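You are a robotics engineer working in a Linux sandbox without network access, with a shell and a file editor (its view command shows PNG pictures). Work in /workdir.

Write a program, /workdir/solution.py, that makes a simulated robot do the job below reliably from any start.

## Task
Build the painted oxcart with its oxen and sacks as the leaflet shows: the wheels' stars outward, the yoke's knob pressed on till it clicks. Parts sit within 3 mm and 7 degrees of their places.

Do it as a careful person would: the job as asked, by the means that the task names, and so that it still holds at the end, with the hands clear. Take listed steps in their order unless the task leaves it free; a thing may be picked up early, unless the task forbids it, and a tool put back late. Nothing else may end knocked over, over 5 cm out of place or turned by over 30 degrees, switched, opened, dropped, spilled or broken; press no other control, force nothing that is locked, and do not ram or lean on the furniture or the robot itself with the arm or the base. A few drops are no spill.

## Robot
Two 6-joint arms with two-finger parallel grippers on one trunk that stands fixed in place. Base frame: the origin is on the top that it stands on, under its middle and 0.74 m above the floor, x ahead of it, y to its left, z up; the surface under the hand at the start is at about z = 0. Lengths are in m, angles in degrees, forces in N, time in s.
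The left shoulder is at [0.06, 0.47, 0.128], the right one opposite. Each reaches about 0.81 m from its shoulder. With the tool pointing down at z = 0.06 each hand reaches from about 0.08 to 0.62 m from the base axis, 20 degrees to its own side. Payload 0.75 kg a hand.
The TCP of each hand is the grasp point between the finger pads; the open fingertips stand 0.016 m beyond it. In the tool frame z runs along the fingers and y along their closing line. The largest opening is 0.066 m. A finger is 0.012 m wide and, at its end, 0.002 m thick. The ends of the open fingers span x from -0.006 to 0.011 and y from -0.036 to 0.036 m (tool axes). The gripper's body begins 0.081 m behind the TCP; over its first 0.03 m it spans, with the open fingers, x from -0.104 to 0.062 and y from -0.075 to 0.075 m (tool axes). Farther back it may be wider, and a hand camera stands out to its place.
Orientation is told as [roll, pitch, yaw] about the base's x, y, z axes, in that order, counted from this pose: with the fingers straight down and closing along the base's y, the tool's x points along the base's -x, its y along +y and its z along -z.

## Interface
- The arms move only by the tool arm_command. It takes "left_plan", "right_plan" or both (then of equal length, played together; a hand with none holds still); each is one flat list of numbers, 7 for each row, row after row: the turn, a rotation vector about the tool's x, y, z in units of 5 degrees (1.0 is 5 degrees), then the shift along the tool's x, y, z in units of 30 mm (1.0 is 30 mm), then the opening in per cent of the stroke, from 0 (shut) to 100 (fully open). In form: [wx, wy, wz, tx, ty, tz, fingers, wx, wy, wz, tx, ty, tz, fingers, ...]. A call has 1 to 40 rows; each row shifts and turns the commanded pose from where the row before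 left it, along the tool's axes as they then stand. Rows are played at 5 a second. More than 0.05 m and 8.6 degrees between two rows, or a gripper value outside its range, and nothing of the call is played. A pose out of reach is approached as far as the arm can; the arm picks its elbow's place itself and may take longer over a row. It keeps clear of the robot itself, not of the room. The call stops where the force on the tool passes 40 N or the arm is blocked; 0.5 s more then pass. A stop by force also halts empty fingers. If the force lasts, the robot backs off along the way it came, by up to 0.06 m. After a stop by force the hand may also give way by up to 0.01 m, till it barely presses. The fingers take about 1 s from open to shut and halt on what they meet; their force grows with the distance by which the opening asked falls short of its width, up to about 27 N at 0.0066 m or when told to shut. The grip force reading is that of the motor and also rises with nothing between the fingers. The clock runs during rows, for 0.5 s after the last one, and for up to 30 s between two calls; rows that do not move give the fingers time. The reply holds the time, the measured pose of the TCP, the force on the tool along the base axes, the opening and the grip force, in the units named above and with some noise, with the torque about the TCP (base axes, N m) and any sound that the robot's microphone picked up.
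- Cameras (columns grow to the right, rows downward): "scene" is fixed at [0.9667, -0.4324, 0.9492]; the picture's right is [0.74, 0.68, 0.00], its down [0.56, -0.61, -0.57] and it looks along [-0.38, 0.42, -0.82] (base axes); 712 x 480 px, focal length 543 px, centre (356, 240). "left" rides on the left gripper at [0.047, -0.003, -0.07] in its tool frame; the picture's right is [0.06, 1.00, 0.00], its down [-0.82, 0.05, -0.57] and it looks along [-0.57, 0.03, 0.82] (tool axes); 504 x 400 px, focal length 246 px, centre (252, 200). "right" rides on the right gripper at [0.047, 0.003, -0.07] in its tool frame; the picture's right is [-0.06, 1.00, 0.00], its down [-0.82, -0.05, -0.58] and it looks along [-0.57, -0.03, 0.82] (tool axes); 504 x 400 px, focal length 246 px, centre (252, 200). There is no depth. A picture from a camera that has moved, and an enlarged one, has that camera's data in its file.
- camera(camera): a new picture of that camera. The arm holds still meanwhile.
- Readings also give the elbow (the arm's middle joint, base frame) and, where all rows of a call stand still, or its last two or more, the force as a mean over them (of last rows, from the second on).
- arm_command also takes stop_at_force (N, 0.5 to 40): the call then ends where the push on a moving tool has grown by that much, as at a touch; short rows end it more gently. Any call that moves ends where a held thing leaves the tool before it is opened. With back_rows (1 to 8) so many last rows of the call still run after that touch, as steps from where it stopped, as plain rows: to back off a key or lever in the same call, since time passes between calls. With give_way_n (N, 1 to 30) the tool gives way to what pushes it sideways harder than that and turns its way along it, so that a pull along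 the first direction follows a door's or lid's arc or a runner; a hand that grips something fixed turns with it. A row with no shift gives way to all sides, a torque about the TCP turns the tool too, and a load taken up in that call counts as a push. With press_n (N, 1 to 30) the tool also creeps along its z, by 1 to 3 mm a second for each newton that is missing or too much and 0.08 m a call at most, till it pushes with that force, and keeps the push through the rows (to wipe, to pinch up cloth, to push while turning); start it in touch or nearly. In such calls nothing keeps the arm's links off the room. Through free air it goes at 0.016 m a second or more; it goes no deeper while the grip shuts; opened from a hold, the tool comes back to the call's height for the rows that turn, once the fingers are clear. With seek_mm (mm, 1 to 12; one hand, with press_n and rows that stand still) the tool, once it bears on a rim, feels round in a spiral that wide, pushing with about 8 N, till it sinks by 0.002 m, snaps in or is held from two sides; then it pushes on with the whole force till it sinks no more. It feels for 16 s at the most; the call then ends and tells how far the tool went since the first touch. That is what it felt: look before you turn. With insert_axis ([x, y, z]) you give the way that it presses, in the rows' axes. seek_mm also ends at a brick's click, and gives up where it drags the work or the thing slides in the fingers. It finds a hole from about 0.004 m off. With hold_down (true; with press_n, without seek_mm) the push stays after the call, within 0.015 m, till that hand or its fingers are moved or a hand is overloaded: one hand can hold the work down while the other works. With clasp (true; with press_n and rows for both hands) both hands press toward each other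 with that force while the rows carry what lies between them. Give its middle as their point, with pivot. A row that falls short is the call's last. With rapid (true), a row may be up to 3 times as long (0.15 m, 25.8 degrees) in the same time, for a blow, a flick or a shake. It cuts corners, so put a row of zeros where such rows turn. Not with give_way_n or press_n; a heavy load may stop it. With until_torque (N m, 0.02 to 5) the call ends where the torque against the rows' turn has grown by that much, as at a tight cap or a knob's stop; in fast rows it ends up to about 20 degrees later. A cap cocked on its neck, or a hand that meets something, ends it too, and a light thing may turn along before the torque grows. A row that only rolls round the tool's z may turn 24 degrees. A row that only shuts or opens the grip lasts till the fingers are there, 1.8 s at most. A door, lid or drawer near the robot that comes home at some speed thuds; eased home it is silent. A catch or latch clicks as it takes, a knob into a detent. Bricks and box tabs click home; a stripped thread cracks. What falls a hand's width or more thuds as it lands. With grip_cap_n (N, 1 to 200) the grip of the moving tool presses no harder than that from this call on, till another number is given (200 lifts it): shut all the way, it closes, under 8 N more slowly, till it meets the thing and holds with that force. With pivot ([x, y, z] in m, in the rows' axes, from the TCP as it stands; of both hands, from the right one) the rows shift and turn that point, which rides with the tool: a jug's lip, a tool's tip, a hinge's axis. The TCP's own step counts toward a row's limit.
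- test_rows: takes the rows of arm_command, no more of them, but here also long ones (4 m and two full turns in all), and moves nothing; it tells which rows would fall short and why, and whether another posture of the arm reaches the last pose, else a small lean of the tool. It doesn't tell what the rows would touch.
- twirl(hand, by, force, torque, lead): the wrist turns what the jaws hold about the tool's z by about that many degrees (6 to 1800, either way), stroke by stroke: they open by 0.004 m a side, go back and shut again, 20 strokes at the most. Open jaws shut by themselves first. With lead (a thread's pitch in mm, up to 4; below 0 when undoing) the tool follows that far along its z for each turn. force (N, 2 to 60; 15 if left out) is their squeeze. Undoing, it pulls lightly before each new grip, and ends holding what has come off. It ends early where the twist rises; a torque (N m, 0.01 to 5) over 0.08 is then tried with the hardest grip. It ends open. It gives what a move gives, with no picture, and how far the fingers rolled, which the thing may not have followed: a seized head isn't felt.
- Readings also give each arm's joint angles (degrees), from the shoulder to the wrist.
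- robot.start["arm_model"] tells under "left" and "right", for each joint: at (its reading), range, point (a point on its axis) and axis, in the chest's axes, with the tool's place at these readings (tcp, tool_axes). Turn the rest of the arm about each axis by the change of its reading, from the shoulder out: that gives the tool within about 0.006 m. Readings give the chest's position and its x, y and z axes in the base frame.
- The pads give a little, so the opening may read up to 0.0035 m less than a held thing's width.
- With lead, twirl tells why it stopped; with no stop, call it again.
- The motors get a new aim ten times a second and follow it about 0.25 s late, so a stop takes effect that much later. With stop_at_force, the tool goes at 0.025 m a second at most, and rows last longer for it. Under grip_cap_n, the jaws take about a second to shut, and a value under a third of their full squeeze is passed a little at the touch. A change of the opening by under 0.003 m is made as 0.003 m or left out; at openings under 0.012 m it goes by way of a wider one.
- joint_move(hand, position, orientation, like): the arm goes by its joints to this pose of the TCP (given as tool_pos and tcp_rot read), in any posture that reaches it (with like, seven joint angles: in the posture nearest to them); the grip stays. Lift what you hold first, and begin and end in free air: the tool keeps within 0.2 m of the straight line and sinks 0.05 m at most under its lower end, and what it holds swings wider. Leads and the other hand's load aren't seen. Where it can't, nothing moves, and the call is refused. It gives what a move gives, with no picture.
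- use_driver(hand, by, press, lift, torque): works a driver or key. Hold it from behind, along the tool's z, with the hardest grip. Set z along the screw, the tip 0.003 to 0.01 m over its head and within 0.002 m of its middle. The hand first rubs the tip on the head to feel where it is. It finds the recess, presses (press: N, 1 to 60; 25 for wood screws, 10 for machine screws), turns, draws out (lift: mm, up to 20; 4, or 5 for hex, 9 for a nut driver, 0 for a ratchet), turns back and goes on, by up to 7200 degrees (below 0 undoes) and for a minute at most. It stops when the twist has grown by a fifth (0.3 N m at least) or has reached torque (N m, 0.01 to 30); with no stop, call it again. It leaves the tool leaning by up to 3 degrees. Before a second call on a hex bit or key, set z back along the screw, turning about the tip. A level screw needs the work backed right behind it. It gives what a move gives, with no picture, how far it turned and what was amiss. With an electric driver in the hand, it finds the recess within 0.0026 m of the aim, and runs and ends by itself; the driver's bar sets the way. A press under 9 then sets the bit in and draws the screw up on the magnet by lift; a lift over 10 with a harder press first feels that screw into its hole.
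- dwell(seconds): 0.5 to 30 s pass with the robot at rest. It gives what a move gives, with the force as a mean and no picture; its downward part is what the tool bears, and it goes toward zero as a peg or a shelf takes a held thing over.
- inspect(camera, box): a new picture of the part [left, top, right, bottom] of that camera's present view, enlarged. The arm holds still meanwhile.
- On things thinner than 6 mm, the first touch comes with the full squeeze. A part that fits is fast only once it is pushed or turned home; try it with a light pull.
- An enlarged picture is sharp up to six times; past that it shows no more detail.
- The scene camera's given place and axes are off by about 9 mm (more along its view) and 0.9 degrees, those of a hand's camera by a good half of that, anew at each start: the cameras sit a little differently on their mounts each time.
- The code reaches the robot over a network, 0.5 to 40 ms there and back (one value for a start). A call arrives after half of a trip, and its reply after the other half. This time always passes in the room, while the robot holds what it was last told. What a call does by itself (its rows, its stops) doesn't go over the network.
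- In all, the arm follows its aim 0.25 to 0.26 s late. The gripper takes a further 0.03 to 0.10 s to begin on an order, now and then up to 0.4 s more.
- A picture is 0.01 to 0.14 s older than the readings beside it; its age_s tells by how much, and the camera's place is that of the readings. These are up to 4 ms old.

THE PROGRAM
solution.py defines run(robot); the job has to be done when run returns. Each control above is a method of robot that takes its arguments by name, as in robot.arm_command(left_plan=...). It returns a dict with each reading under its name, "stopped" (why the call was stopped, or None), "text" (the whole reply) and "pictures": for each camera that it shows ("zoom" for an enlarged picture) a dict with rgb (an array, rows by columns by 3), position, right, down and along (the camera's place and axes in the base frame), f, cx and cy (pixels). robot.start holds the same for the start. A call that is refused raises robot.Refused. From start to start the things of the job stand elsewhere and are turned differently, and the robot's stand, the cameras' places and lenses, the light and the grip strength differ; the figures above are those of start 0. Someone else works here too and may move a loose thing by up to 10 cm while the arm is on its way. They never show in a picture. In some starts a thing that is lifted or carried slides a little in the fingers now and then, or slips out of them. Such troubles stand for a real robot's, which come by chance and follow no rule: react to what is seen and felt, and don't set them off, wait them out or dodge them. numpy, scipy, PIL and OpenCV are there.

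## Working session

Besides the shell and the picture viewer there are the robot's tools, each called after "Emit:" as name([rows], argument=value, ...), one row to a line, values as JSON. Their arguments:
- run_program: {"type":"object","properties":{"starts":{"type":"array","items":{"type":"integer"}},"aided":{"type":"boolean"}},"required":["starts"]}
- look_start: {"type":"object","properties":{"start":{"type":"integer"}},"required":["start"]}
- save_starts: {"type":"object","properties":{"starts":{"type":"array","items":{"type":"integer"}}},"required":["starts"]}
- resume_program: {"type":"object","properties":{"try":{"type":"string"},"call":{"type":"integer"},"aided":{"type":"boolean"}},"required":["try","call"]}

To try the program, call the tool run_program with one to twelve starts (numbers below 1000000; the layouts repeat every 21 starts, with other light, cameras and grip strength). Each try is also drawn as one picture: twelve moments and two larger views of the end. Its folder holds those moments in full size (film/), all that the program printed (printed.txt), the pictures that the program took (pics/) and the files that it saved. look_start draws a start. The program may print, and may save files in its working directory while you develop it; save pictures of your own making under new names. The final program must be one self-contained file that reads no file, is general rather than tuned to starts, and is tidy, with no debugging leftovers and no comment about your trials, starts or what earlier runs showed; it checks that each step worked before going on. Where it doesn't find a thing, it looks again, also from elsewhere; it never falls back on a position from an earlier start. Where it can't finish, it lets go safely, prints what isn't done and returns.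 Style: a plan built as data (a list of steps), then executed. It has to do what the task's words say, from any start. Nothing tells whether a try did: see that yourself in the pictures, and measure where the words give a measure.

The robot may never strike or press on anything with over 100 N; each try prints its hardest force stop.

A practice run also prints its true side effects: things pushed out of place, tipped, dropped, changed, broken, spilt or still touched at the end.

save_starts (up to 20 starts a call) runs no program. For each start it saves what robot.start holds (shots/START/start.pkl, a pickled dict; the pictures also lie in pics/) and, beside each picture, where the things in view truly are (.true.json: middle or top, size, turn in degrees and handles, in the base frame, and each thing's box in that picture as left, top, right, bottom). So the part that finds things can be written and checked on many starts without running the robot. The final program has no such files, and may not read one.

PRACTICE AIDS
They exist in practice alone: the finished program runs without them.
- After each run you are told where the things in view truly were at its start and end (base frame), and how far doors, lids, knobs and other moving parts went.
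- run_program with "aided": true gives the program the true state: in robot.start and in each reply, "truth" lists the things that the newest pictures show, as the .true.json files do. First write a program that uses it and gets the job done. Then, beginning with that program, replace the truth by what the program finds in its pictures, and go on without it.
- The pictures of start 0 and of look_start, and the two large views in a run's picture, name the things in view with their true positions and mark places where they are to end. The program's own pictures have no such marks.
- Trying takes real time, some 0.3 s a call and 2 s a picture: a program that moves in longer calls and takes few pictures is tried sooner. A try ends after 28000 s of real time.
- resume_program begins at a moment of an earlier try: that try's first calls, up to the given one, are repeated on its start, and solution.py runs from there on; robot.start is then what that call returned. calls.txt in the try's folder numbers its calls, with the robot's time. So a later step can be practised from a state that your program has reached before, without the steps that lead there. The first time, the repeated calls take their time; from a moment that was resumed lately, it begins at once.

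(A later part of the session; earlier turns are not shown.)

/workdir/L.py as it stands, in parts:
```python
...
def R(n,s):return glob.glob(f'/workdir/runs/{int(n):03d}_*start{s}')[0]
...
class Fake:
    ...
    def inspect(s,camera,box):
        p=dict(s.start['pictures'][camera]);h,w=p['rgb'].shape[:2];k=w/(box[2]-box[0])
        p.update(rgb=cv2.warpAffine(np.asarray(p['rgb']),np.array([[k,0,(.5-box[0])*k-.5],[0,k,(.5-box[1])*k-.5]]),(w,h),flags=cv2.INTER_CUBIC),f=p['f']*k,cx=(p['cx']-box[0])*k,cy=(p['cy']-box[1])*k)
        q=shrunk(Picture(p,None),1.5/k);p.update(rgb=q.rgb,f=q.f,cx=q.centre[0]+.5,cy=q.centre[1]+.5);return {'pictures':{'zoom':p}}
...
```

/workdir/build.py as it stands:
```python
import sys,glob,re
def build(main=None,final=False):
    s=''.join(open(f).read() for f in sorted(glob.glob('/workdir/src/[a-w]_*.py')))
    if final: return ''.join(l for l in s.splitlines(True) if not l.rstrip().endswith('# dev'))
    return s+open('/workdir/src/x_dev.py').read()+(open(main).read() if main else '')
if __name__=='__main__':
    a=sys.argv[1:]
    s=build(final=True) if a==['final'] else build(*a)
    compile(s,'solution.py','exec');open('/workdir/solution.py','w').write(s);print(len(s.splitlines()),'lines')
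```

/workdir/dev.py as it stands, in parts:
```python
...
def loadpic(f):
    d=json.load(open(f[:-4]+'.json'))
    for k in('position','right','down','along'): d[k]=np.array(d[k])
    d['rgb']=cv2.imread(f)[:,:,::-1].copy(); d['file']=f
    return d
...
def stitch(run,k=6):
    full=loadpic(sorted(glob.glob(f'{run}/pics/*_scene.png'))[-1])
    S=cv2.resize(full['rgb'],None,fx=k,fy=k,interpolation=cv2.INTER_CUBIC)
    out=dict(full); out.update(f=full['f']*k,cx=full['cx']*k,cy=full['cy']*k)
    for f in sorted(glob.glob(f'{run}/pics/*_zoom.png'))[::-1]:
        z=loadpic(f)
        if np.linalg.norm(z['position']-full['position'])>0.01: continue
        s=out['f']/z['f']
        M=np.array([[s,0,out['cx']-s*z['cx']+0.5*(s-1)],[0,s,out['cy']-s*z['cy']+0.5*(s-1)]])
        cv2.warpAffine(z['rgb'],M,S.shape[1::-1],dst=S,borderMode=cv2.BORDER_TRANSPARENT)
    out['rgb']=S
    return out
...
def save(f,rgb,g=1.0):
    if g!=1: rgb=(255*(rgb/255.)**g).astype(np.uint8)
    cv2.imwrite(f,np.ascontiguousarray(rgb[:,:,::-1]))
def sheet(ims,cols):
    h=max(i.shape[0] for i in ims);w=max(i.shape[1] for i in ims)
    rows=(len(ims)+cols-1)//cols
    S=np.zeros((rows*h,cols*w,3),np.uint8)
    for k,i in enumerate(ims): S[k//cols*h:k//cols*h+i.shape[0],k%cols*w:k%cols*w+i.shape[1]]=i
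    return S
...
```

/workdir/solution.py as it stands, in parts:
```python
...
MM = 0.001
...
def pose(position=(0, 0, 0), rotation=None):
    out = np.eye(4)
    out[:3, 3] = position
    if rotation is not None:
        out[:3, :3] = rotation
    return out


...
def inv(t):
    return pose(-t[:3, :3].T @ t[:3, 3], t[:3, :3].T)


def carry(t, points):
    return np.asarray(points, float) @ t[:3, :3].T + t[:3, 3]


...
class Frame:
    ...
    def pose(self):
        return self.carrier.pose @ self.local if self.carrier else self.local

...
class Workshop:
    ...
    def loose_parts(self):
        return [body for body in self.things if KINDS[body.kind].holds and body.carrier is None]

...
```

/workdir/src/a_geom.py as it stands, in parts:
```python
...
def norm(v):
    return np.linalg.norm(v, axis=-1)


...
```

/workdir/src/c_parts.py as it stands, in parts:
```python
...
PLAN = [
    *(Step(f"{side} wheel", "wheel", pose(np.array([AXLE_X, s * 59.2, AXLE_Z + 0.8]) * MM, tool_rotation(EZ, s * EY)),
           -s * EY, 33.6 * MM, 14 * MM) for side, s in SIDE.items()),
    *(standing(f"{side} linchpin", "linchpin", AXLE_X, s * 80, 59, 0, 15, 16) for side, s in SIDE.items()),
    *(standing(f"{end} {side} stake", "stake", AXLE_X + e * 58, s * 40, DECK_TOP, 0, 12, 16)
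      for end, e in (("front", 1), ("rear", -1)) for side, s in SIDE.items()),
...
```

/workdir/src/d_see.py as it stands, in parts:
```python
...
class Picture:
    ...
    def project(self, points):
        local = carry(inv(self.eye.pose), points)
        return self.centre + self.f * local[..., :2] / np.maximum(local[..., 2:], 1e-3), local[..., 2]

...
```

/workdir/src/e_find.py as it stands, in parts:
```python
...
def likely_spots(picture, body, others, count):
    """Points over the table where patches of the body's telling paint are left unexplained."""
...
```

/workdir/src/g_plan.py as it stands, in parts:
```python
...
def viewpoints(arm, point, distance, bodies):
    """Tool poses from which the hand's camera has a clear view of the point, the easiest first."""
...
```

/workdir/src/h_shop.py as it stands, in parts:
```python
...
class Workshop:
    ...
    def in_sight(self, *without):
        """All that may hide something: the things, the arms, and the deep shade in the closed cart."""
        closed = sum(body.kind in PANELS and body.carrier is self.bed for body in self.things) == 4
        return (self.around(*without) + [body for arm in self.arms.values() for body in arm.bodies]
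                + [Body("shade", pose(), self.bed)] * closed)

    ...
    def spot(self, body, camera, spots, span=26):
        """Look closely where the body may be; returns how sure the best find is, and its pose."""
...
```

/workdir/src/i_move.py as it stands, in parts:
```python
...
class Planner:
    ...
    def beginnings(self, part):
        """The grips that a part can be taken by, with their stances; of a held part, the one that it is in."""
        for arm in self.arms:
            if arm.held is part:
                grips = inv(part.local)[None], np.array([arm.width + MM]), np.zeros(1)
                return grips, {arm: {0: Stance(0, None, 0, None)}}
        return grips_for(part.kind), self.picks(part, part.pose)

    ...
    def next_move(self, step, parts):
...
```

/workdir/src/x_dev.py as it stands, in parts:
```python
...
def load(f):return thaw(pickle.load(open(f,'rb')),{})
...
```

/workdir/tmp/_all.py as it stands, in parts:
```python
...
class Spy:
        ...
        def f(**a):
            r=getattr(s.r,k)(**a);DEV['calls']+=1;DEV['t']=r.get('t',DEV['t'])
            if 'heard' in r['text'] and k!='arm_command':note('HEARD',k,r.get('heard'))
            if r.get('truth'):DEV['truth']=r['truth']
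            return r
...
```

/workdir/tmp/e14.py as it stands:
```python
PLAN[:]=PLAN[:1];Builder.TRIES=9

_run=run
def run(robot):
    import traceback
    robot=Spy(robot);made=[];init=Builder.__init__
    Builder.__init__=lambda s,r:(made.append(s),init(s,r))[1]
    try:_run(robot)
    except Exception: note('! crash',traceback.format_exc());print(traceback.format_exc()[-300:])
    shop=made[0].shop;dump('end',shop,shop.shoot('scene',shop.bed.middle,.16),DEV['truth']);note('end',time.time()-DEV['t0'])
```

View /workdir/runs/057_start189/film.png

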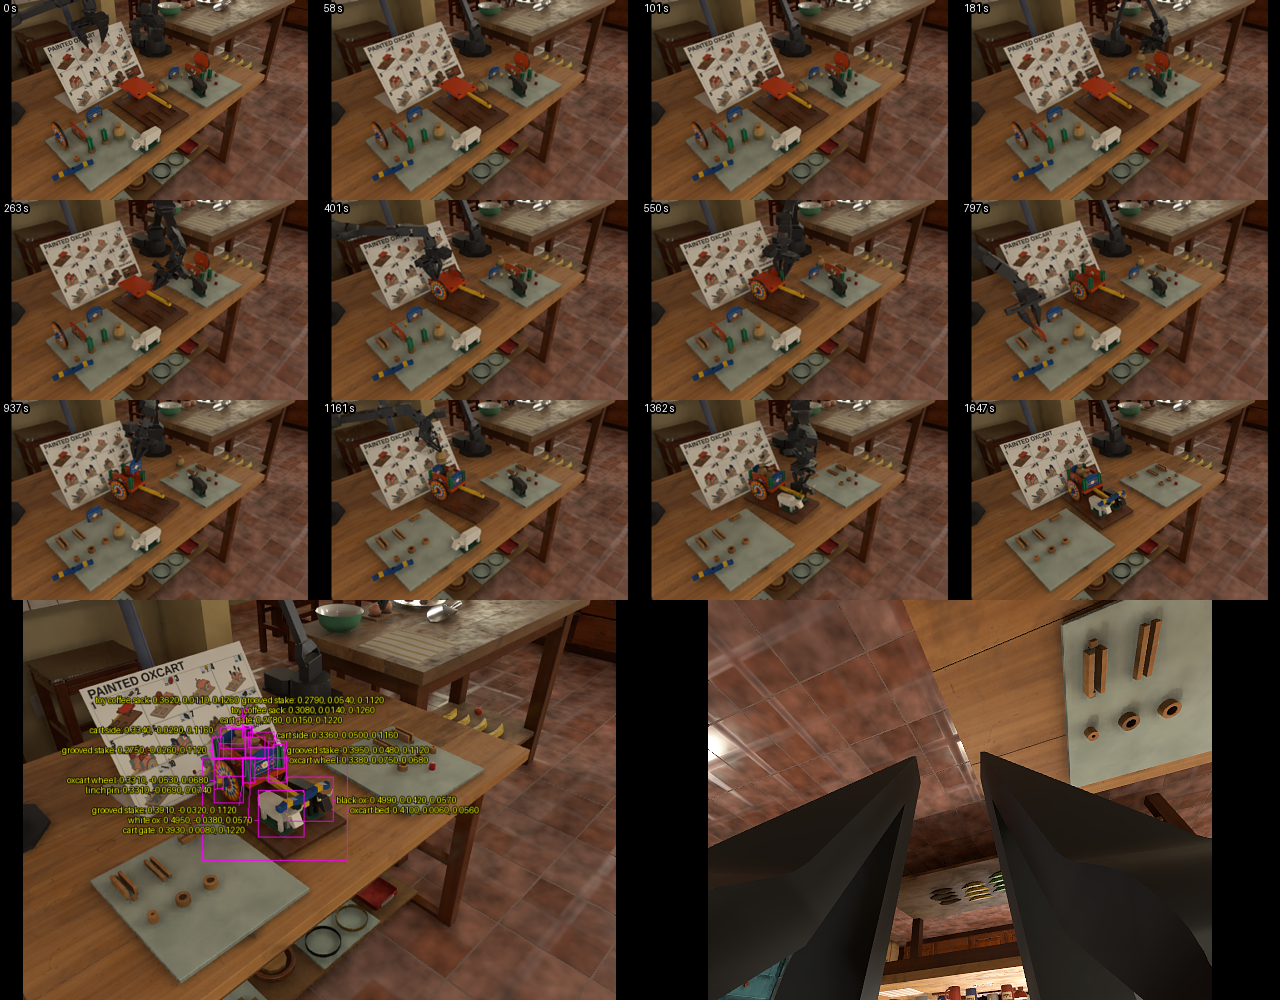

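```bash
cd /workdir && cat > tmp/v57.py <<'E'
import cv2,numpy as np,sys
run=sys.argv[1];o=[]
for s in sys.argv[2:]:
    im=cv2.imread(f'runs/{run}_start{s}/film.png')[600:1000,0:640].copy();cv2.putText(im,s,(5,25),0,.8,(0,255,255),2);o.append(im)
while len(o)%3:o.append(0*o[0])
cv2.imwrite('tmp/m1.png',np.vstack([np.hstack(o[i:i+3]) for i in range(0,len(o),3)]))
E
./py tmp/v57.py 057 $(seq 179 190); sed -n 61,122p src/i_move.py; sed -n 205,262p src/i_move.py
```

```text
class Planner:
    """Works out which arm takes which part by which grip, and how to change grip where no one grip will do."""

    def __init__(self, shop):
        self.shop, self.arms = shop, list(shop.arms.values())
        # Tool poses that the present step has been tried from, and its detours; other ways come to be preferred.
        self.tried, self.detours = [], 0

    def lead_of(self, step):
        return self.shop.bed.pose[:3, :3] @ step.way * -(step.depth + step.lead)

    def staleness(self, tool):
        return 3 * sum(np.exp(-np.sum(((tool - other)[:3] / [0.8, 0.8, 0.8, 0.03]) ** 2)) for other in self.tried)

    def options(self, part, grips, places, gaps, lead, askew=()):
        """For each arm, its stances for the part at these places, with one of these gaps between part and open jaws."""
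        (tools, widths, costs), others = grips, self.shop.around(part)
        bodies, found = others + [Body(part.kind, places[0])], {arm: {} for arm in self.arms}
        slack = 2.5 * MM * any(arm.held is part and len(tools) == 1 for arm in self.arms)
        for arm, gap in itertools.product(self.arms, gaps):
            openings = np.minimum(widths + 2 * gap, STROKE)
            reachable = stances(arm, places, tools, openings, lead, bodies, askew, slack)
            if not reachable:
                continue
            numbers, standing_at = list(reachable), np.array([stance.tool for stance in reachable.values()])
            shut = [room_for(shift_all(standing_at, lead * share), widths[numbers], others, 2)
                    for share in np.linspace(0, 1, 5)]
            half_shut = room_for(standing_at, (widths + openings)[numbers] / 2, others, 2)
            for (n, stance), room in zip(reachable.items(), np.min([*shut, half_shut], 0)):
                if room + slack > -1.5 * MM:
                    tightness = (max(3 * MM - room, 0) / (2 * MM)) ** 2
                    cost = stance.cost + costs[n] + self.staleness(stance.tool) + tightness
                    found[arm][n] = cheapest([stance._replace(cost=cost), found[arm].get(n, Move(np.inf))])
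        return found

    def picks(self, part, place):
        places, gaps, askew = twins(part.kind, place), [1], ASKEW.get(part.kind, ())
        if part.kind == "wheel" and place[2, 2] < -0.7:
            gaps, askew = [1.5], [(0, s * lean) for s in BOTH for lean in (15, 22, 30)]
        if part.kind in OXEN and place[2, 2] > 0.9:
            places, gaps = landings(part.kind, place), [2, 3]
        return self.options(part, grips_for(part.kind), places, PICK_GAP * np.array(gaps), LIFT * EZ, askew)

    def puts(self, part, grips, step):
        places = landings(part.kind, self.shop.bed.pose @ step.place, np.sign(step.place[1, 3] * step.depth))
        gaps = RELEASE_GAP * np.array([1] if part.kind not in OXEN else [1, 2, 3.3] if step.depth else [3.3])
        return self.options(part, grips, places, gaps, self.lead_of(step))

    def beginnings(self, part):
        """The grips that a part can be taken by, with their stances; of a held part, the one that it is in."""
        for arm in self.arms:
            if arm.held is part:
                grips = inv(part.local)[None], np.array([arm.width + MM]), np.zeros(1)
                return grips, {arm: {0: Stance(0, None, 0, None)}}
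        return grips_for(part.kind), self.picks(part, part.pose)

    @staticmethod
    def paired(part, grips, picks, puts, step):
        return cheapest(Move(picks[arm][n].cost + puts[arm][n].cost - grips[2][n], arm, part, grips[0][n], grips[1][n],
                             picks[arm][n], puts[arm][n], step)
                        for arm in picks for n in picks[arm].keys() & puts[arm].keys())

                        break
        return cheapest(moves)

    def in_the_way(self, step):
        """The part that is in a hand, or else those that lie where the step's part has to pass, the nearest first."""
        goal, lead = self.shop.bed.pose @ step.place, self.lead_of(step)
        sweep = [Body(step.kind, shifted(goal, lead * share + EZ)) for share in np.linspace(0, 1, 6)]
        return [arm.held for arm in self.arms if arm.held] or [
            part for part in sorted(self.shop.loose_parts(), key=lambda part: gap_between(part.pose, goal)[0])
            if clearance(carry(part.pose, part.shape.skin(5 * MM)) + EZ, sweep, 6 * MM).min() < 5 * MM]

    def clear_lane(self):
        """The move that takes away a part lying close beside the bed, so that the bed can slide."""
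        bed = self.shop.bed
        return cheapest(self.set_aside(part) for part in self.shop.loose_parts()
                        if bed.shape.clearance(carry(inv(bed.pose) @ part.pose, part.shape.points), 0.03).min() < 0.025)

    def nearer_arm(self, part):
        return min(self.arms, key=lambda arm: norm(arm.shoulder - part.middle))

    def parts_for(self, steps):
        """The parts to choose from for the first step, so that the later ones are left parts on their side."""
        parts = [part for part in self.shop.loose_parts() if part.kind == steps[0].kind]
        goals = [(self.shop.bed.pose @ step.place)[:3, 3] for step in steps if step.kind == steps[0].kind]
        order = min(itertools.permutations(parts), key=lambda order: sum(
            norm(goal - self.nearer_arm(part).shoulder) ** 8 for goal, part in zip(goals, order)))
        return self.in_the_way(steps[0])[:1] or [
            part for part in parts if self.nearer_arm(part) is self.nearer_arm(order[0])]

    def set_aside(self, part, resting=None):
        """The move toward laying the part down in a free place, which the resting arm is not to do."""
        grips, picks = self.beginnings(part)
        move = self.by_way_of_table(part, grips, {arm: picks[arm] for arm in picks if arm is not resting})
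        if move.arm:
            return move
        places = self.free_places(part, [Body("work space", self.shop.bed.pose)])
        puts = self.options(part, grips_for(part.kind), places[::1 + len(places) // 30], [RELEASE_GAP], LIFT * EZ)
        return self.by_way_of_other_hand(part, grips, picks, {**puts, resting: {}})

    def next_move(self, step, parts):
        if parts[0].kind != step.kind:
            return self.set_aside(parts[0])
        choices = [(part, *self.beginnings(part)) for part in parts]
        neighbours = [part for part in self.shop.loose_parts() if part not in parts]
        if neighbours and not any(any(picks.values()) for _, _, picks in choices):
            nearest = min(neighbours, key=lambda part: norm(part.middle - parts[0].middle) - part.shape.radius)
            return self.set_aside(nearest)
        best = cheapest(self.paired(part, grips, picks, self.puts(part, grips, step), step)
                        for part, grips, picks in choices)
        for detour, price in ((self.by_way_of_table, DETOUR), (self.by_way_of_other_hand, HANDOVER)):
            for part, grips, picks in choices:
                if best.cost > price + 3:
                    move = detour(part, grips, picks, self.puts(part, grips_for(part.kind), step))
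                    best = cheapest([best, move._replace(cost=move.cost + self.detours * price / DETOUR)])
        if not best.arm:
            best = self.set_aside(parts[0], self.shop.other(self.easiest_put(step, parts[0]).arm))
        return best if best.arm else self.set_aside(parts[0])
```

View /workdir/tmp/m1.png

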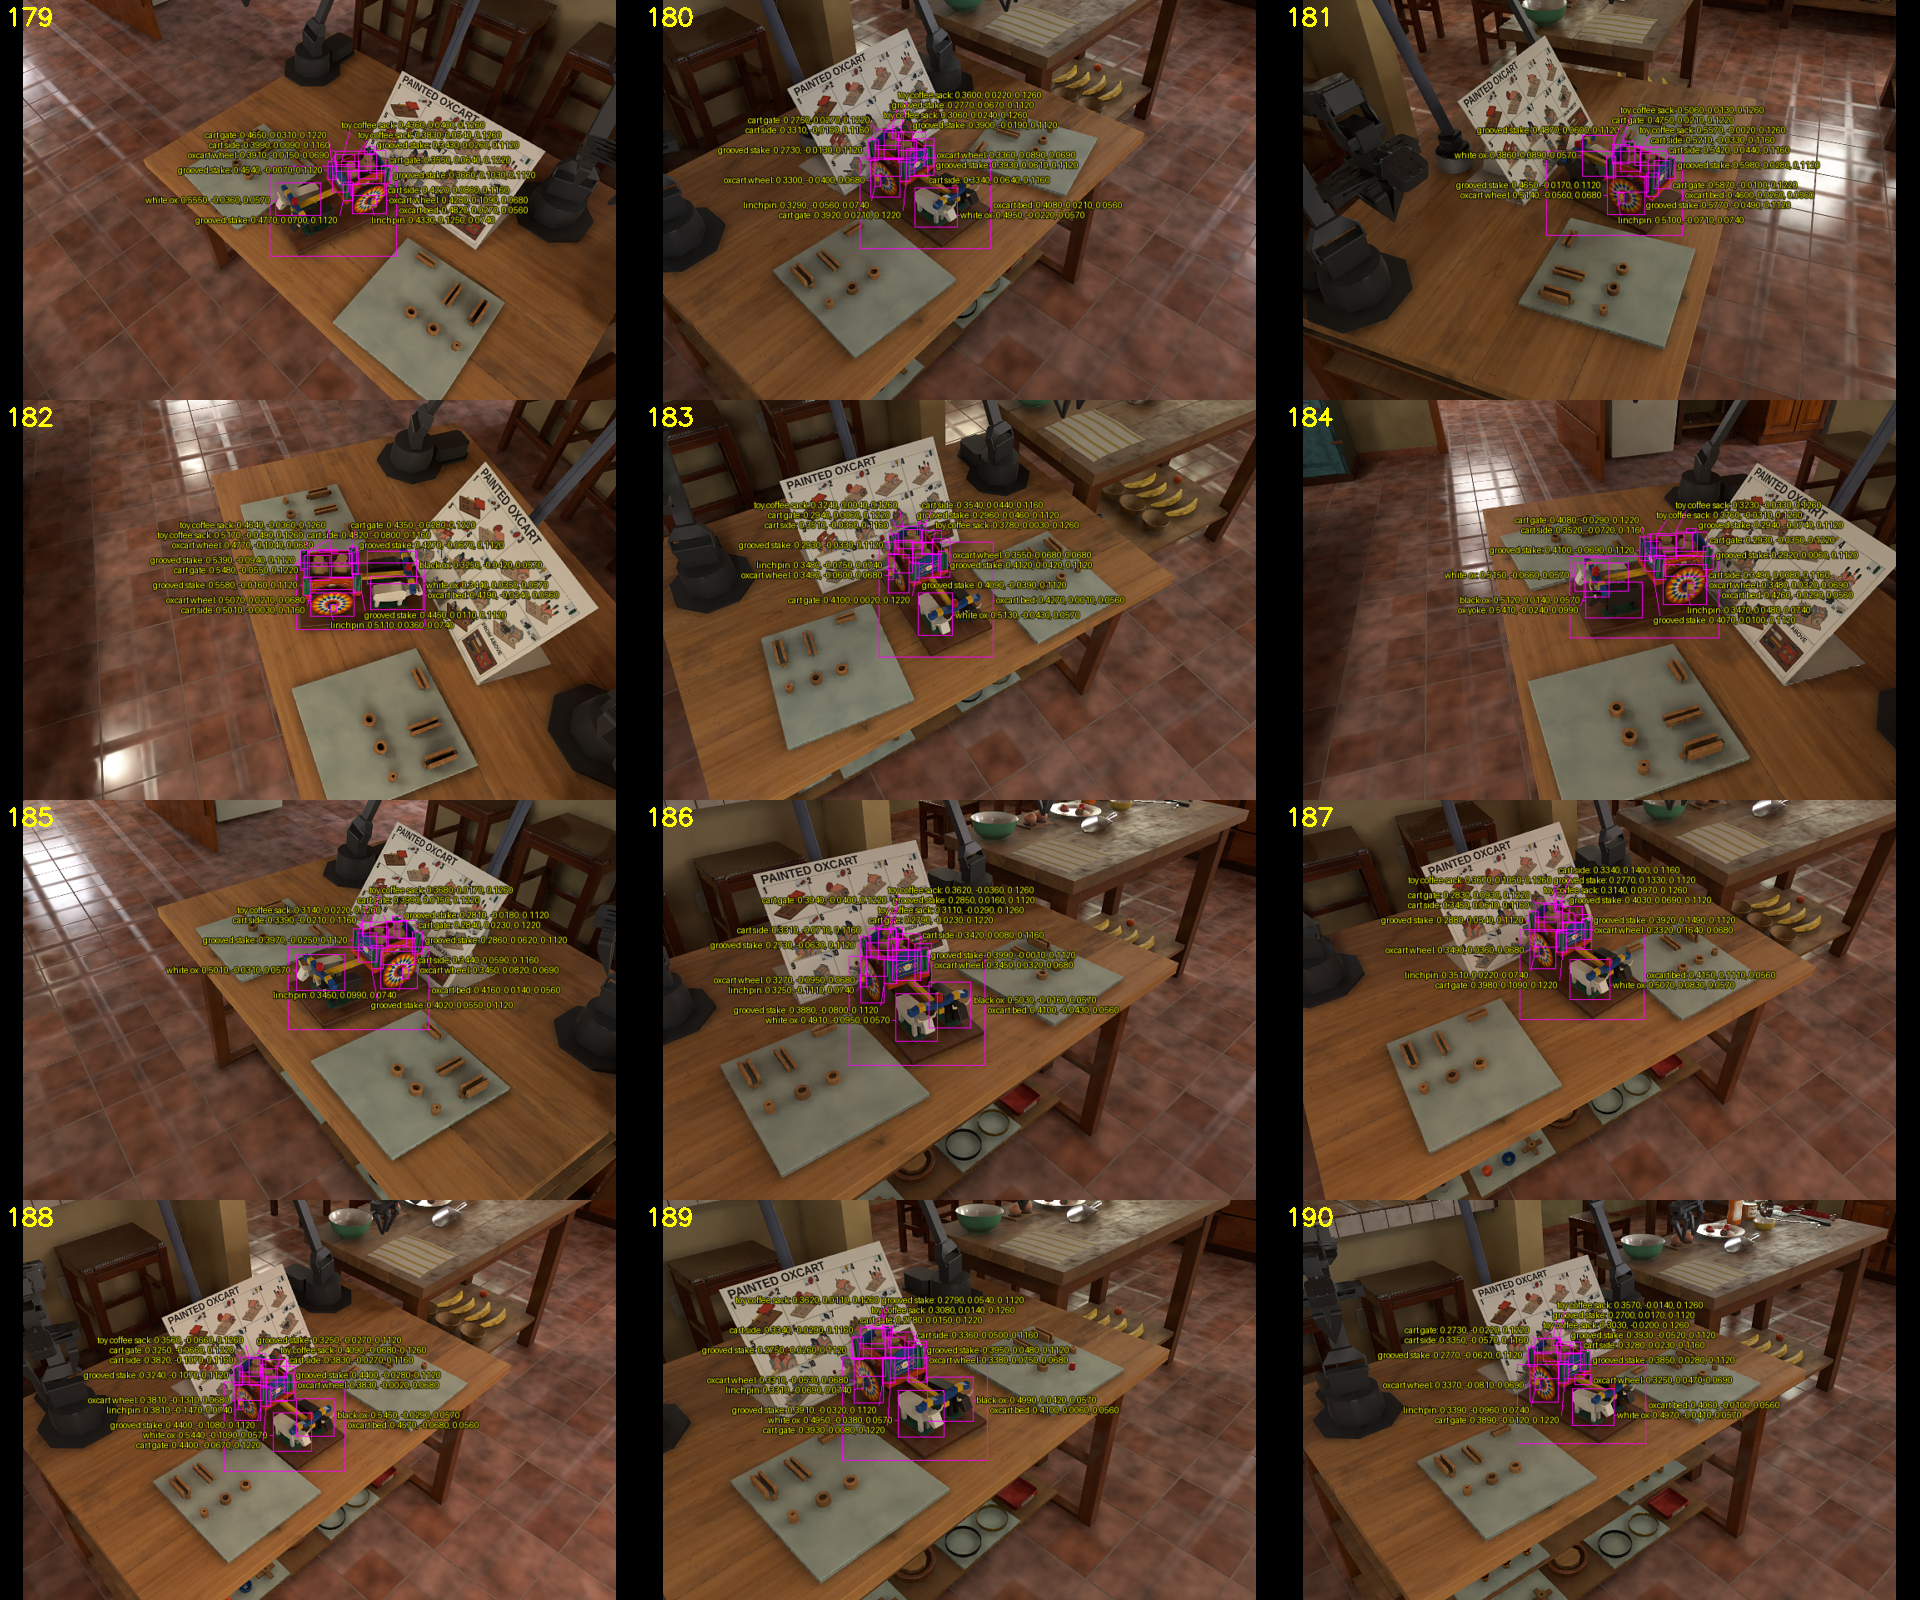

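```bash
cd /workdir && sed -n '1,/^def route/p' src/g_plan.py | head -150; ls -d runs/0[34]*_start{0,21,42,63,84,105,126,147} 2>/dev/null; grep -n '"knob"' src/c_parts.py
```

```text
# ---------------------------------------------------------------- planning grips and ways

PICK_GAP, RELEASE_GAP, STAND_OFF, LIFT = 7 * MM, 4 * MM, 45 * MM, 35 * MM
LONGEST_SPAN, BASE_RADIUS = 0.596, 0.135
PALM_ENDS = np.array([[0, -75, -88], [0, 75, -88], [-104, 0, -115], [60, 0, -80]]) * MM
SIGHT = unit([-0.45, 0, 0.9])
# Ways to raise the arm for a journey: degrees at the shoulder, and at the elbow to draw the hand in as well.
RAISES = ((0, 0), (3, 0), (8, 8), (7, 0), (18, 16), (15, 0), (25, 0), (38, 0))

# A stance is where a tool stands, how wide its jaws are open and the way that it can come and leave by.
Stance = namedtuple("Stance", "cost tool opening way_out")


@lru_cache(maxsize=None)
def gripper_cloud():
    """Points on the gripper, closer together near the tips; how each moves with the jaws; the margin it needs."""
    rows = []
    for kind, side in GRIPPER:
        points = SHAPES[kind].skin(2 * MM if side else 6 * MM)
        away = points - PINCH - 25 * MM * EZ
        cells = (8 * np.c_[unit(away), np.log(norm(away))]).round()
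        points = points[np.unique(cells, axis=0, return_index=True)[1]]
        rows.append(np.c_[points, np.full(len(points), side / 2)])
    rows = np.random.default_rng(0).permutation(np.vstack(rows))
    return rows[:, :3], np.outer(rows[:, 3], EY), 0.04 * norm(rows[:, :3] - PINCH)


def carry_all(poses, points):
    return points @ np.swapaxes(poses[..., :3, :3], -1, -2) + poses[..., None, :3, 3]


def shift_all(poses, by):
    poses = poses.copy()
    poses[..., :3, 3] += by
    return poses


def room_for(tools, openings, bodies, every=1, far=0.016):
    """How far the gripper stays clear of everything at each of these poses."""
    points, slides, margins = (v[::every] for v in gripper_cloud())
    points = carry_all(tools, points + np.multiply.outer(openings, slides))
    return (clearance(points, bodies, far) - margins).min(-1)


def elbow_room(arm, tools, bodies):
    """How far upper arm and forearm stay clear of everything with the tool at each of these poses."""
    q, shoulder = arm.joints(tools)[0] + arm.offsets[:6], arm.shoulder + arm.offsets[9:12]
    pitch = q[:, 1] + UPPER_BEND
    upper = np.c_[np.sin(pitch) * np.cos(q[:, 0]), np.sin(pitch) * np.sin(q[:, 0]), np.cos(pitch)]
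    elbow, wrist = shoulder + UPPER_ARM * upper, tools[:, :3, 3] - WRIST * tools[:, :3, 2]
    points = np.r_[np.linspace(shoulder, elbow, 9)[3:], np.linspace(elbow, wrist, 9)]
    return clearance(points, bodies, 0.055).min(0) - 0.04


def strain(arm, tools, slack=0.0):
    """How awkward each tool pose is for the arm; endless where it is out of reach."""
    q, span = arm.joints(tools)
    cost = ((np.maximum(span - 0.53, 0) / 0.035) ** 3 + (np.maximum(35 * DEG - q[..., 4], 0) / 0.2) ** 2
            + 0.25 * q[..., 3] ** 2 + 0.08 * q[..., 5] ** 2 + 0.8 * (1 + tools[..., 2, 2])
            + (np.maximum(tools[..., 2, :3] @ SIGHT + 0.3, 0) / 0.35) ** 2)
    clear_of_base = norm((carry_all(tools, PALM_ENDS) - arm.shoulder)[..., :2]).min(-1) > BASE_RADIUS
    in_reach = (span < LONGEST_SPAN + slack) & ((q > JOINT_LOW) & (q < JOINT_HIGH)).all(-1)
    return np.where(clear_of_base & in_reach, cost, np.inf)


@lru_cache(maxsize=None)
def grips_for(kind):
    """All ways to pinch a kind of part: tool poses in the part's frame, widths and costs."""
    grips = []
    for hold in KINDS[kind].holds:
        for flip, angle in itertools.product(BOTH, range(0, 360, 5 if kind == "yoke" else 10)):
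            turn = tool_rotation(flip * hold.closing, rot(hold.closing * angle * DEG)[abs(hold.closing).argmin()])
            grips.append((pose(np.array(hold.point) * MM - turn @ PINCH, turn), hold.width * MM, hold.cost))
    tools, widths, costs = map(np.array, zip(*grips))
    points, slides, _ = gripper_cloud()
    points = carry_all(tools, points + np.multiply.outer(widths, slides))
    fits = SHAPES[kind].clearance(points.reshape(-1, 3), MM).reshape(len(tools), -1).min(1) > -2.5 * MM
    return tools[fits], widths[fits], costs[fits]


def twins(kind, place, count=36):
    """Poses that look the same as the given one; of a round thing, this many."""
    count = KINDS[kind].fold or count
    return place @ np.array([flat_pose(0, 0, 0, 2 * np.pi * k / count) for k in range(count)])


def landings(kind, place, outer_side=0):
    """The poses in which a part may be let go at a place: an ox set on an edge of its base rocks upright.

    Into a pocket, which has an outer side, an ox goes with a corner of that side first, and well clear of the rim.
    """
    if kind not in OXEN:
        return twins(kind, place)
    rolls = -outer_side * np.array([9, 11.5, 14]) if outer_side else (0, -5, 5, -9, 9, -14, 14)
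    poses = []
    for roll, pitch in itertools.product(rolls, (3.5, -3.5) if outer_side else (0,)):
        toward = np.sign([pitch, -roll, 0])
        corner, clear = (toward * [41, 14, 0] - 16 * EX) * MM, toward * [3, 3.7, 0] * MM * abs(outer_side)
        poses.append(pose(corner - clear, rot(EY * pitch * DEG) @ rot(EX * roll * DEG)) @ pose(-corner))
    return place @ np.array(poses)


def stances(arm, places, grips, openings, lead, bodies, askew=(), slack=0.0):
    """The best stance for each grip on a part at any of these places, as {number of the grip: stance}.

    The part is to be moved by lead from there. Where the shutting jaws can turn the part straight, they may
    stand askew: by pairs of a turn about the vertical and a lean (degrees). The margins are cut by slack.
    """
    exact, tools, costs = places[None] @ grips[:, None] @ pose(PINCH), [], []
    for turn, lean in ((0, 0), *askew):
        tool = exact.copy()
        tool[..., :3, :3] = rot(EZ * turn * DEG) @ exact[..., :3, :3] @ rot(EX * lean * DEG)
        tools.append(tool @ pose(-PINCH))
        costs.append(0.7 * strain(arm, tools[-1], slack) + 0.3 * strain(arm, shift_all(tools[-1], lead), slack)
                     + (turn ** 2 + lean ** 2) / 250 + 0.7 * (lean != 0))
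    tipping = 40 * (places[:, 2, 2].max() - places[:, 2, 2])
    tools, costs = np.concatenate(tools, 1), np.concatenate(costs + tipping, 1)
    usable = np.isfinite(costs)
    room = elbow_room(arm, tools[usable], bodies)
    costs[usable] += (np.maximum(0.01 - room, 0) / 0.007) ** 2
    usable[usable] = room + 3 * slack > 0
    numbers, tools, costs = np.nonzero(usable)[0], tools[usable], costs[usable]
    for every in (40, 8, 1):
        room = room_for(tools, openings[numbers], bodies, every)
        numbers, tools, costs, room = (v[room + slack > 0.5 * MM] for v in (numbers, tools, costs, room))
    costs = costs + (np.maximum(5 * MM - room, 0) / (3 * MM)) ** 2
    order = np.lexsort((costs, numbers))
    order = order[np.arange(len(order)) - np.searchsorted(numbers[order], numbers[order]) < 2]
    numbers, tools, costs, room = (v[order] for v in (numbers, tools, costs, room))
    found = {}
    for upward in (0.5, 0, 1):
        ways = unit(upward * EZ - (1 - upward) * tools[:, :3, 2])
        passing = np.array([shift_all(tools, ways * STAND_OFF * part) for part in (0.2, 0.45, 0.7, 1)])
        left = room_for(passing, openings[numbers], bodies, 3).min(0)
        narrowing = np.maximum(np.minimum(room, 5 * MM) - left, 0)
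        totals = costs + 0.1 * strain(arm, passing[-1], slack) + (narrowing / (2 * MM)) ** 2
        for number, total, tool, way, spare in zip(numbers, totals, tools, ways, left):
            if spare + slack > 0.5 * MM and total < (found[number].cost - 0.1 if number in found else np.inf):
                found[number] = Stance(total, tool, openings[number], way)
    return found


def joint_line(a, b):
    count = 1 + int(norm((b - a) / [3.2, 3.2, 4.5, 7, 6, 7]) / DEG)
    return np.linspace(a, b, count + 1)[1:]


def route(arm, goal, bodies):
runs/036_start21
runs/039_start42
runs/047_start126
98:    "knob": [("crimson", turned([(0, 7.7), (9.45, 7.7)])),
141:    "knob": Kind("crimson", 0, (UPRIGHT, (1, 0, 0), (0, 0, 1)),
183:    standing("knob", "knob", POLE_PIN_X, 0, 102, 0, 9, 16)]
```

```bash
cd /workdir; grep -c "no way to move" runs/0[345]*/out.txt runs/05*/printed.txt 2>/dev/null | grep -v ":0" | head; awk '{printf "%s:%s:%s ", $1,$2, substr($4,1,1)}' runs/057_start189/calls.txt | tail -c 2600 | cut -c1-900; echo; python3 build.py tmp/e14.py
```

```text
runs/051_start164/printed.txt:22
runs/057_start189/printed.txt:30
:1553.0:i 1808:1553.1:i 1809:1553.1:i 1810:1553.1:i 1811:1553.7:i 1812:1557.3:i 1813:1557.3:i 1814:1557.3:i 1815:1557.4:i 1816:1557.7:i 1817:1557.8:i 1818:1557.8:i 1819:1557.8:i 1820:1557.8:i 1821:1558.2:i 1822:1561.7:i 1823:1561.7:i 1824:1561.7:i 1825:1561.7:i 1826:1562.3:i 1827:1562.3:i 1828:1562.3:i 1829:1562.4:i 1830:1562.4:i 1831:1562.9:i 1832:1566.4:i 1833:1566.4:i 1834:1566.5:i 1835:1566.5:i 1836:1567.0:i 1837:1567.1:i 1838:1567.1:i 1839:1567.1:i 1840:1567.2:i 1841:1567.7:i 1842:1571.3:i 1843:1571.3:i 1844:1571.4:i 1845:1571.4:i 1846:1572.0:i 1847:1572.0:i 1848:1572.0:i 1849:1572.1:i 1850:1572.1:i 1851:1572.7:i 1852:1576.1:i 1853:1576.2:i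 1854:1576.2:i 1855:1576.2:i 1856:1576.6:i 1857:1576.6:i 1858:1576.7:i 1859:1576.7:i 1860:1576.7:i 1861:1577.4:i 1862:1580.9:i 1863:1581.0:i 1864:1581.0:i 1865:1581.0:i 1866:1581.6:i 1867:1581.6:i 1868:1581.6:i 1869:1581.6:i 1870:1581.7:i 1871:158

2638 lines
```

Emit:
run_program(starts=[189], aided=true)

```text
start 189: the program ran to its end; ended at 358 s after 371 calls; force stops 0; side effects: none; picture: runs/058_start189/film.png
truly, at the start (base frame, m): oxcart bed middle [0.479, 0.026, 0.056], turned 89.0 degrees; oxcart wheel middle [0.415, -0.359, 0.061], turned -89.0 degrees; linchpin middle [0.392, -0.241, 0.025], turned 144.0 degrees; grooved stake middle [0.52, -0.295, 0.045], turned 90.0 degrees; grooved stake middle [0.52, -0.235, 0.045], turned 90.0 degrees; cart side middle [0.415, -0.285, 0.034], turned -180.0 degrees; cart gate middle [0.375, -0.185, 0.04], turned 90.0 degrees; toy coffee sack middle [0.535, -0.181, 0.044], turned 7.0 degrees; white ox middle [0.651, -0.147, 0.05], turned 1.0 degrees; oxcart wheel middle [0.427, 0.467, 0.061], turned -91.0 degrees; linchpin middle [0.413, 0.316, 0.025], turned 91.0 degrees; grooved stake middle [0.528, 0.398, 0.045], turned 87.0 degrees; grooved stake middle [0.525, 0.338, 0.045], turned 87.0 degrees; cart side middle [0.423, 0.394, 0.034], turned 177.0 degrees; cart gate middle [0.377, 0.296, 0.04], turned 87.0 degrees; toy coffee sack middle [0.417, 0.157, 0.023], turned -178.0 degrees
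truly, at the end (base frame, m): oxcart bed middle [0.409, 0.033, 0.056], turned 100.0 degrees; oxcart wheel middle [0.415, -0.359, 0.061], turned -89.0 degrees; linchpin middle [0.392, -0.241, 0.025], turned 144.0 degrees; grooved stake middle [0.52, -0.295, 0.045], turned 90.0 degrees; grooved stake middle [0.52, -0.235, 0.045], turned 90.0 degrees; cart side middle [0.415, -0.285, 0.034], turned -180.0 degrees; cart gate middle [0.375, -0.185, 0.04], turned 90.0 degrees; toy coffee sack middle [0.535, -0.181, 0.044], turned 7.0 degrees; white ox middle [0.651, -0.147, 0.05], turned 1.0 degrees; oxcart wheel middle [0.324, 0.084, 0.069], turned 9.0 degrees; linchpin middle [0.413, 0.316, 0.025], turned 91.0 degrees; grooved stake middle [0.528, 0.398, 0.045], turned 87.0 degrees; grooved stake middle [0.525, 0.338, 0.045], turned 87.0 degrees; cart side middle [0.423, 0.394, 0.034], turned 177.0 degrees; cart gate middle [0.377, 0.296, 0.04], turned 87.0 degrees; toy coffee sack middle [0.308, -0.438, 0.034], turned -172.0 degrees
The oxcart is built.
```

```bash
cd /workdir && cp tmp/final_057.py solution.py; W=170 ./G 58 189 0 9999 "knob|!|TROUBLE|STEP|HEARD|bearings"; cat > tmp/t36.py <<'E'
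from L import *
r=R(58,189);fs=sorted(glob.glob(r+'/at*.pkl'),key=lambda f:int(f.split('/at')[1][:-4]))
shop,b=load(fs[-1]);knob=[p for p in shop.things if p.kind=='knob'][0]
print(knob.middle/MM,knob.pose[:3,2]);_,P,tr=load(r+'/end.pkl')
print([(t['name'],t['centre']) for t in tr if 'knob' in t['name'] or 'bed' in t['name']],shop.bed.middle/MM)
print('in tray',carry(inv(shop.floors[1].pose),knob.middle)/MM)
shop.things=[t for t in shop.things if t not in shop.loose_parts() or t is knob]
g,p=b.planner.beginnings(knob);print({a.hand:len(v) for a,v in p.items()})
t=time.time();m=b.planner.next_move(PLAN[-1],[knob]);print(m.cost,m.arm and m.arm.hand,m.step and m.step.name,time.time()-t)
E
./py tmp/t36.py; sed -n 141,143p src/c_parts.py; sed -n 123,206p src/i_move.py
```

```text
[25 26] bearings [0.16 0.08 0.84 0.84 0.84 0.84 0.84]
[48 79] bearings [0.78 0.78 0.79 0.78 0.78]
[84 108] spot knob scene 0.79
[125 152] confirmed knob [77.75 0.83 75.2 0.86]
[129 152] STEP GET left wheel HAND L 7.67 z [ 0.28 -0.75 -0.6 ] x [ 0.28 0.66 -0.7 ]
[151 174] STEP PUT left wheel HAND L 7.96 z [ 0.51 -0.65 -0.56] x [0.81 0.58 0.06]
[175 205] STEP PUT left wheel STOP sack R 3.96 z [-0.75 0.14 -0.65] x [-0.64 0.11 0.76]
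[211 231] ! push leaflet right [-14. -45. 28.] [-32.9 -2.62 0. ] 20.74 [-0.04 0.08 -1. ] [-0.5 0.86 0.09]
[236 255] ! push bed left [-6. 30. 78.] [-75. 0.11 0.01] 2.09 [-0.11 -0.65 -0.75] [ 0.13 0.74 -0.66]
[270 294] STEP GET left wheel L 0.31 z [-0. 0. -1.] x [-0.98 -0.17 0. ]
[298 312] STEP PUT left wheel L 0.24 z [ 0. -0.01 -1. ] x [-0.98 -0.17 0. ]
[559.15 380.28  18.18] [-0.01  0.02  1.  ]
[('oxcart bed', [0.409, 0.033, 0.056])] [395.91  21.14  55.5 ]
in tray [153.74   5.21  18.18]
{'left': 44, 'right': 0}
1.6133732545977266 left knob 0.2598726749420166
    "knob": Kind("crimson", 0, (UPRIGHT, (1, 0, 0), (0, 0, 1)),
                 (Hold((0, 0, 8.5), EX, 15.3, 0), Hold((0, 2.5, 8.5), EX, 15.3, 2.5)))}

    def free_places(self, part, keep_clear):
        """Poses in which the part would rest firmly, well away from everything else."""
        spots = np.array(list(itertools.product(np.arange(0.3, 0.6, 0.03), np.arange(-0.45, 0.5, 0.025), [0.03])))
        others, places = self.shop.around(part) + keep_clear, []
        for rest, turn in rest_rotations(part.kind, 20):
            if rest not in FIRM_RESTS.get(part.kind, (0,)):
                continue
            bottom = (part.shape.points @ turn[2]).min()
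            foot = np.unique((part.shape.skin(6 * MM) @ turn.T / 0.01 * [1, 1, 0]).round(), axis=0)
            foot = np.unique((foot[:, None] + box(-1, 1, -1, 1, 0, 0)).reshape(-1, 3), axis=0) * 0.01 + spots[:, None]
            levels = floor_height(foot, self.shop.floors)
            foot[..., 2] = levels + 3 * MM
            room = clearance(np.array([foot + EZ * z for z in (0, 0.02, 0.045, 0.07)]), others, 2 * MM).min((0, 2))
            places += [pose((*spot[:2], level.max() - bottom), turn)
                       for spot, level, free in zip(spots, levels, room) if free > MM and np.ptp(level) < MM]
        return np.array(places).reshape(-1, 4, 4)

    def by_way_of_table(self, part, grips, picks, puts=None):
        """The move to a free place from which the part can be taken on to one of the puts, or just out of the way."""
        bed = self.shop.bed.pose
        places = self.free_places(part, [] if puts else [Body("work space", bed)])
        turns, drop = twins(part.kind, pose(), 12), (2.5 if part.carrier else 1) * MM * (part.shape.radius < 0.04)

        def least(tools, options):
            return np.min([np.full(len(places), np.inf)] + [
                strain(arm, places[:, None] @ (turns @ tools[n])).min(1) + found[n].cost
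                for arm, found in options.items() for n in few_best(found, 30)], 0)

        middles, crowding = carry_all(places, part.shape.middle[None])[:, 0], np.zeros(len(places))
        for other in self.shop.loose_parts() if not puts else []:
            crowding += 3 * np.exp(-(norm(middles - other.middle) / (0.05 + part.shape.radius)) ** 4)
        bounds = crowding + least(grips[0], picks) + (least(grips_for(part.kind)[0], puts) if puts else 0)
        best = Move(np.inf)
        for k in np.argsort(bounds)[:150:3]:
            if bounds[k] + 1 >= best.cost:
                break
            stop = Step(FREE_PLACE, part.kind, inv(bed) @ shifted(places[k], EZ * drop), -EZ, 0, 25 * MM)
            move = self.paired(part, grips, picks, self.puts(part, grips, stop), stop)
            if move.arm and puts:
                onward = self.paired(part, grips_for(part.kind), self.picks(part, places[k]), puts, None)
                move = move._replace(cost=move.cost + onward.cost)
            best = cheapest([best, move._replace(cost=move.cost + crowding[k])])
        return best._replace(cost=best.cost + DETOUR)

    def by_way_of_other_hand(self, part, grips, picks, puts):
        """The move that passes the part to the other hand, which sets it in or passes it back in a better grip."""
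        (tools, widths, costs), turns = grips_for(part.kind), twins(part.kind, pose(), 8)
        attitudes = Rotation.random(600, random_state=len(self.tried)).as_matrix()
        meetings = np.array([pose((0.44, 0, 0.28), attitude) for attitude in attitudes])
        aloft, moves = pose(EZ), []
        for giver in [arm for arm in picks if picks[arm]]:
            taker, onward = self.shop.other(giver), np.full(len(tools), np.inf)
            for n in few_best(puts[giver], 20):
                beside = well_apart(turns[:, None] @ tools[n], tools).any(0) & (widths == widths[n])
                onward[beside] = np.minimum(onward, puts[giver][n].cost + costs + HANDOVER + 2)[beside]
            for n, stance in puts[taker].items():
                onward[n] = min(onward[n], stance.cost)
            numbers = np.repeat(np.flatnonzero(np.isfinite(onward)), len(turns))
            seconds = np.tile(turns, (len(numbers) // len(turns), 1, 1)) @ tools[numbers]
            openings = np.minimum(widths[numbers] + 2 * PICK_GAP, STROKE)
            for n in few_of_each_hold(picks[giver], grips[0]):
                grip, width = grips[0][n], grips[1][n]
                opening = min(width + 2 * RELEASE_GAP, STROKE)
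                hand = [Body(kind, aloft @ grip @ pose(EY * side * opening / 2)) for kind, side in GRIPPER]
                rows = np.flatnonzero(well_apart(grip, seconds))
                rows = rows[np.argsort(onward[numbers[rows]], kind="stable")[:1200]]
                room = np.min([room_for(aloft @ seconds[rows] @ pose(-EZ * back), openings[rows], hand, 3)
                               for back in (0, 0.025, 0.07)], 0)
                rows, room = rows[room > 3 * MM][:300], room[room > 3 * MM][:300]
                if not len(rows):
                    continue
                totals = (strain(giver, meetings @ grip)[:, None] + strain(taker, meetings[:, None] @ seconds[rows])
                          + onward[numbers[rows]] + (np.maximum(10 * MM - room, 0) / (4 * MM)) ** 2)
                for m in np.argsort(totals.min(1))[:30]:
                    k = rows[totals[m].argmin()]
                    both = meetings[m] @ np.array([grip, seconds[k]])
                    if room_for(both, STROKE, self.shop.around(part), 4, 0.04).min() > 0.025:
                        give, take = (Stance(0, tool, wide, -1.7 * tool[:3, 2])
                                      for tool, wide in zip(both, (opening, openings[k])))
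                        receiver = Move(0, taker, part, seconds[k], widths[numbers[k]], take)
                        moves.append(Move(picks[giver][n].cost + totals[m].min() + HANDOVER, giver, part, grip, width,
                                          picks[giver][n], give, None, receiver))
                        break
        return cheapest(moves)
```

```bash
cd /workdir && python3 - <<'E'
import re
L=[l.split() for l in open('runs/057_start189/calls.txt')]
s=''.join(l[-1][0] for l in L)
for m in re.finditer(r'(?<=a)[ic]+',s):
    g=m.group()
    if g not in('i','ic','ici','icii','ii','c'): print(f"{m.start()+1}@{float(L[m.start()][1]):.0f}:{g if len(g)<30 else len(g)}",end=' ')
E
cat > tmp/m2.py <<'E'
from L import *
im=cv2.imread('runs/057_start189/film.png')
o=[cv2.resize(im[200*(k//4)+40:200*(k//4)+125,320*(k%4)+150:320*(k%4)+270],None,fx=3,fy=3,interpolation=cv2.INTER_CUBIC) for k in (1,3,4,6,7,9,10,11)]
save('tmp/m1.png',sheet(o,4)[:,:,::-1],.7)
E
./py tmp/m2.py
```

```text
5@16:ciiiiiiiiiii 23@26:cic 45@66:cic 58@89:iciiiiiiii 69@96:ciiiiiiiii 111@135:iciiiiiii 149@179:iiiii 179@202:iciiiiiii 189@209:iiiiiiiiii 218@238:iiiii 254@280:iiiii 280@300:iici 320@329:iciiiiiiiiiii 357@355:iici 419@403:iciiiiiiiiiii 494@458:iciiiiiiiiiiii 563@508:iciiiiiiiiiiii 600@531:iicii 634@554:iciiiiiiiiiiii 672@580:iicii 706@611:iciiiiiiiiiiii 745@639:iicii 781@664:iciiiiiiiiiiii 818@690:iicii 855@716:iciiiiiiiiiiii 890@739:iici 932@778:iciciiiiiiiiiii 968@804:iici 1009@836:iciciiiiii 1085@902:iciciiiiiiiiiii 1121@929:iici 1168@968:iciciiiiiiiiiii 1204@994:iici 1244@1035:iciciiiiiiiiiii 1327@1125:iciiiiiiiiiiii 1393@1197:iciiiiiiiiiiii 1458@1267:iciiiiiii 1516@1319:iciiiiiiiiiii 1579@1386:iciiiiiiiiiii 1618@1428:iiiii 1679@1494:308 1988@1647:iiiii 
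```

View /workdir/tmp/m1.png

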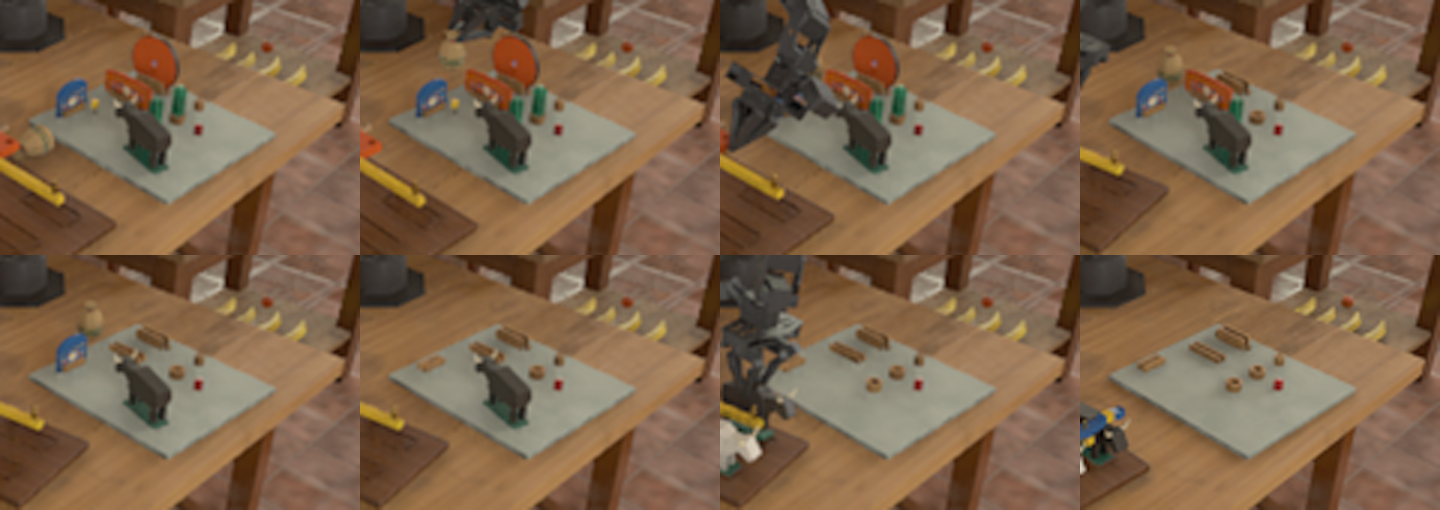

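```bash
cd /workdir && cat > tmp/t37.py <<'E'
from L import *
r=R(58,189);shop,b=load(r+'/at129.pkl');knob=[p for p in shop.things if p.kind=='knob'][0]
shop.things=[t for t in shop.things if t is not knob]
d=loadpic(sorted(glob.glob(r+'/pics/*_scene.png'))[2]);whole=Picture(d,shop.scene);im=whole.rgb.copy();print(d['file'])
F=object.__new__(Fake);F.start={'pictures':{'scene':d}};shop.robot=F
for k,s in enumerate(likely_spots(whole,knob,shop.in_sight(knob),5)):
    q,pl=shop.spot(knob,'scene',[s])
    print(k,s/MM,q,[(round(norm(a.shoulder-s),2),len(viewpoints(a,s,.18,shop.things))) for a in shop.arms.values()])
    u=tuple(whole.project(s)[0].round().astype(int).tolist());cv2.circle(im,u,12,(0,255,255),1);cv2.putText(im,str(k),(u[0]+12,u[1]),0,.5,(0,255,255))
save('tmp/m1.png',im)
E
./py tmp/t37.py | grep -v spot
```

```text
/workdir/runs/058_start189/pics/083_scene.png
0 [758.3  -21.29  18.24] 0.3770491803278689 [(np.float64(0.86), 0), (np.float64(0.84), 0)]
1 [729.51 -20.    18.24] 0.4000000000000001 [(np.float64(0.84), 0), (np.float64(0.81), 0)]
2 [762.08 -72.26  18.24] 0.3888888888888889 [(np.float64(0.89), 0), (np.float64(0.81), 0)]
3 [741.2  -38.56  18.24] 0.35185185185185186 [(np.float64(0.86), 0), (np.float64(0.81), 0)]
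4 [559.54 380.4   18.24] 0.606677348797138 [(np.float64(0.52), 10), (np.float64(0.99), 0)]
```

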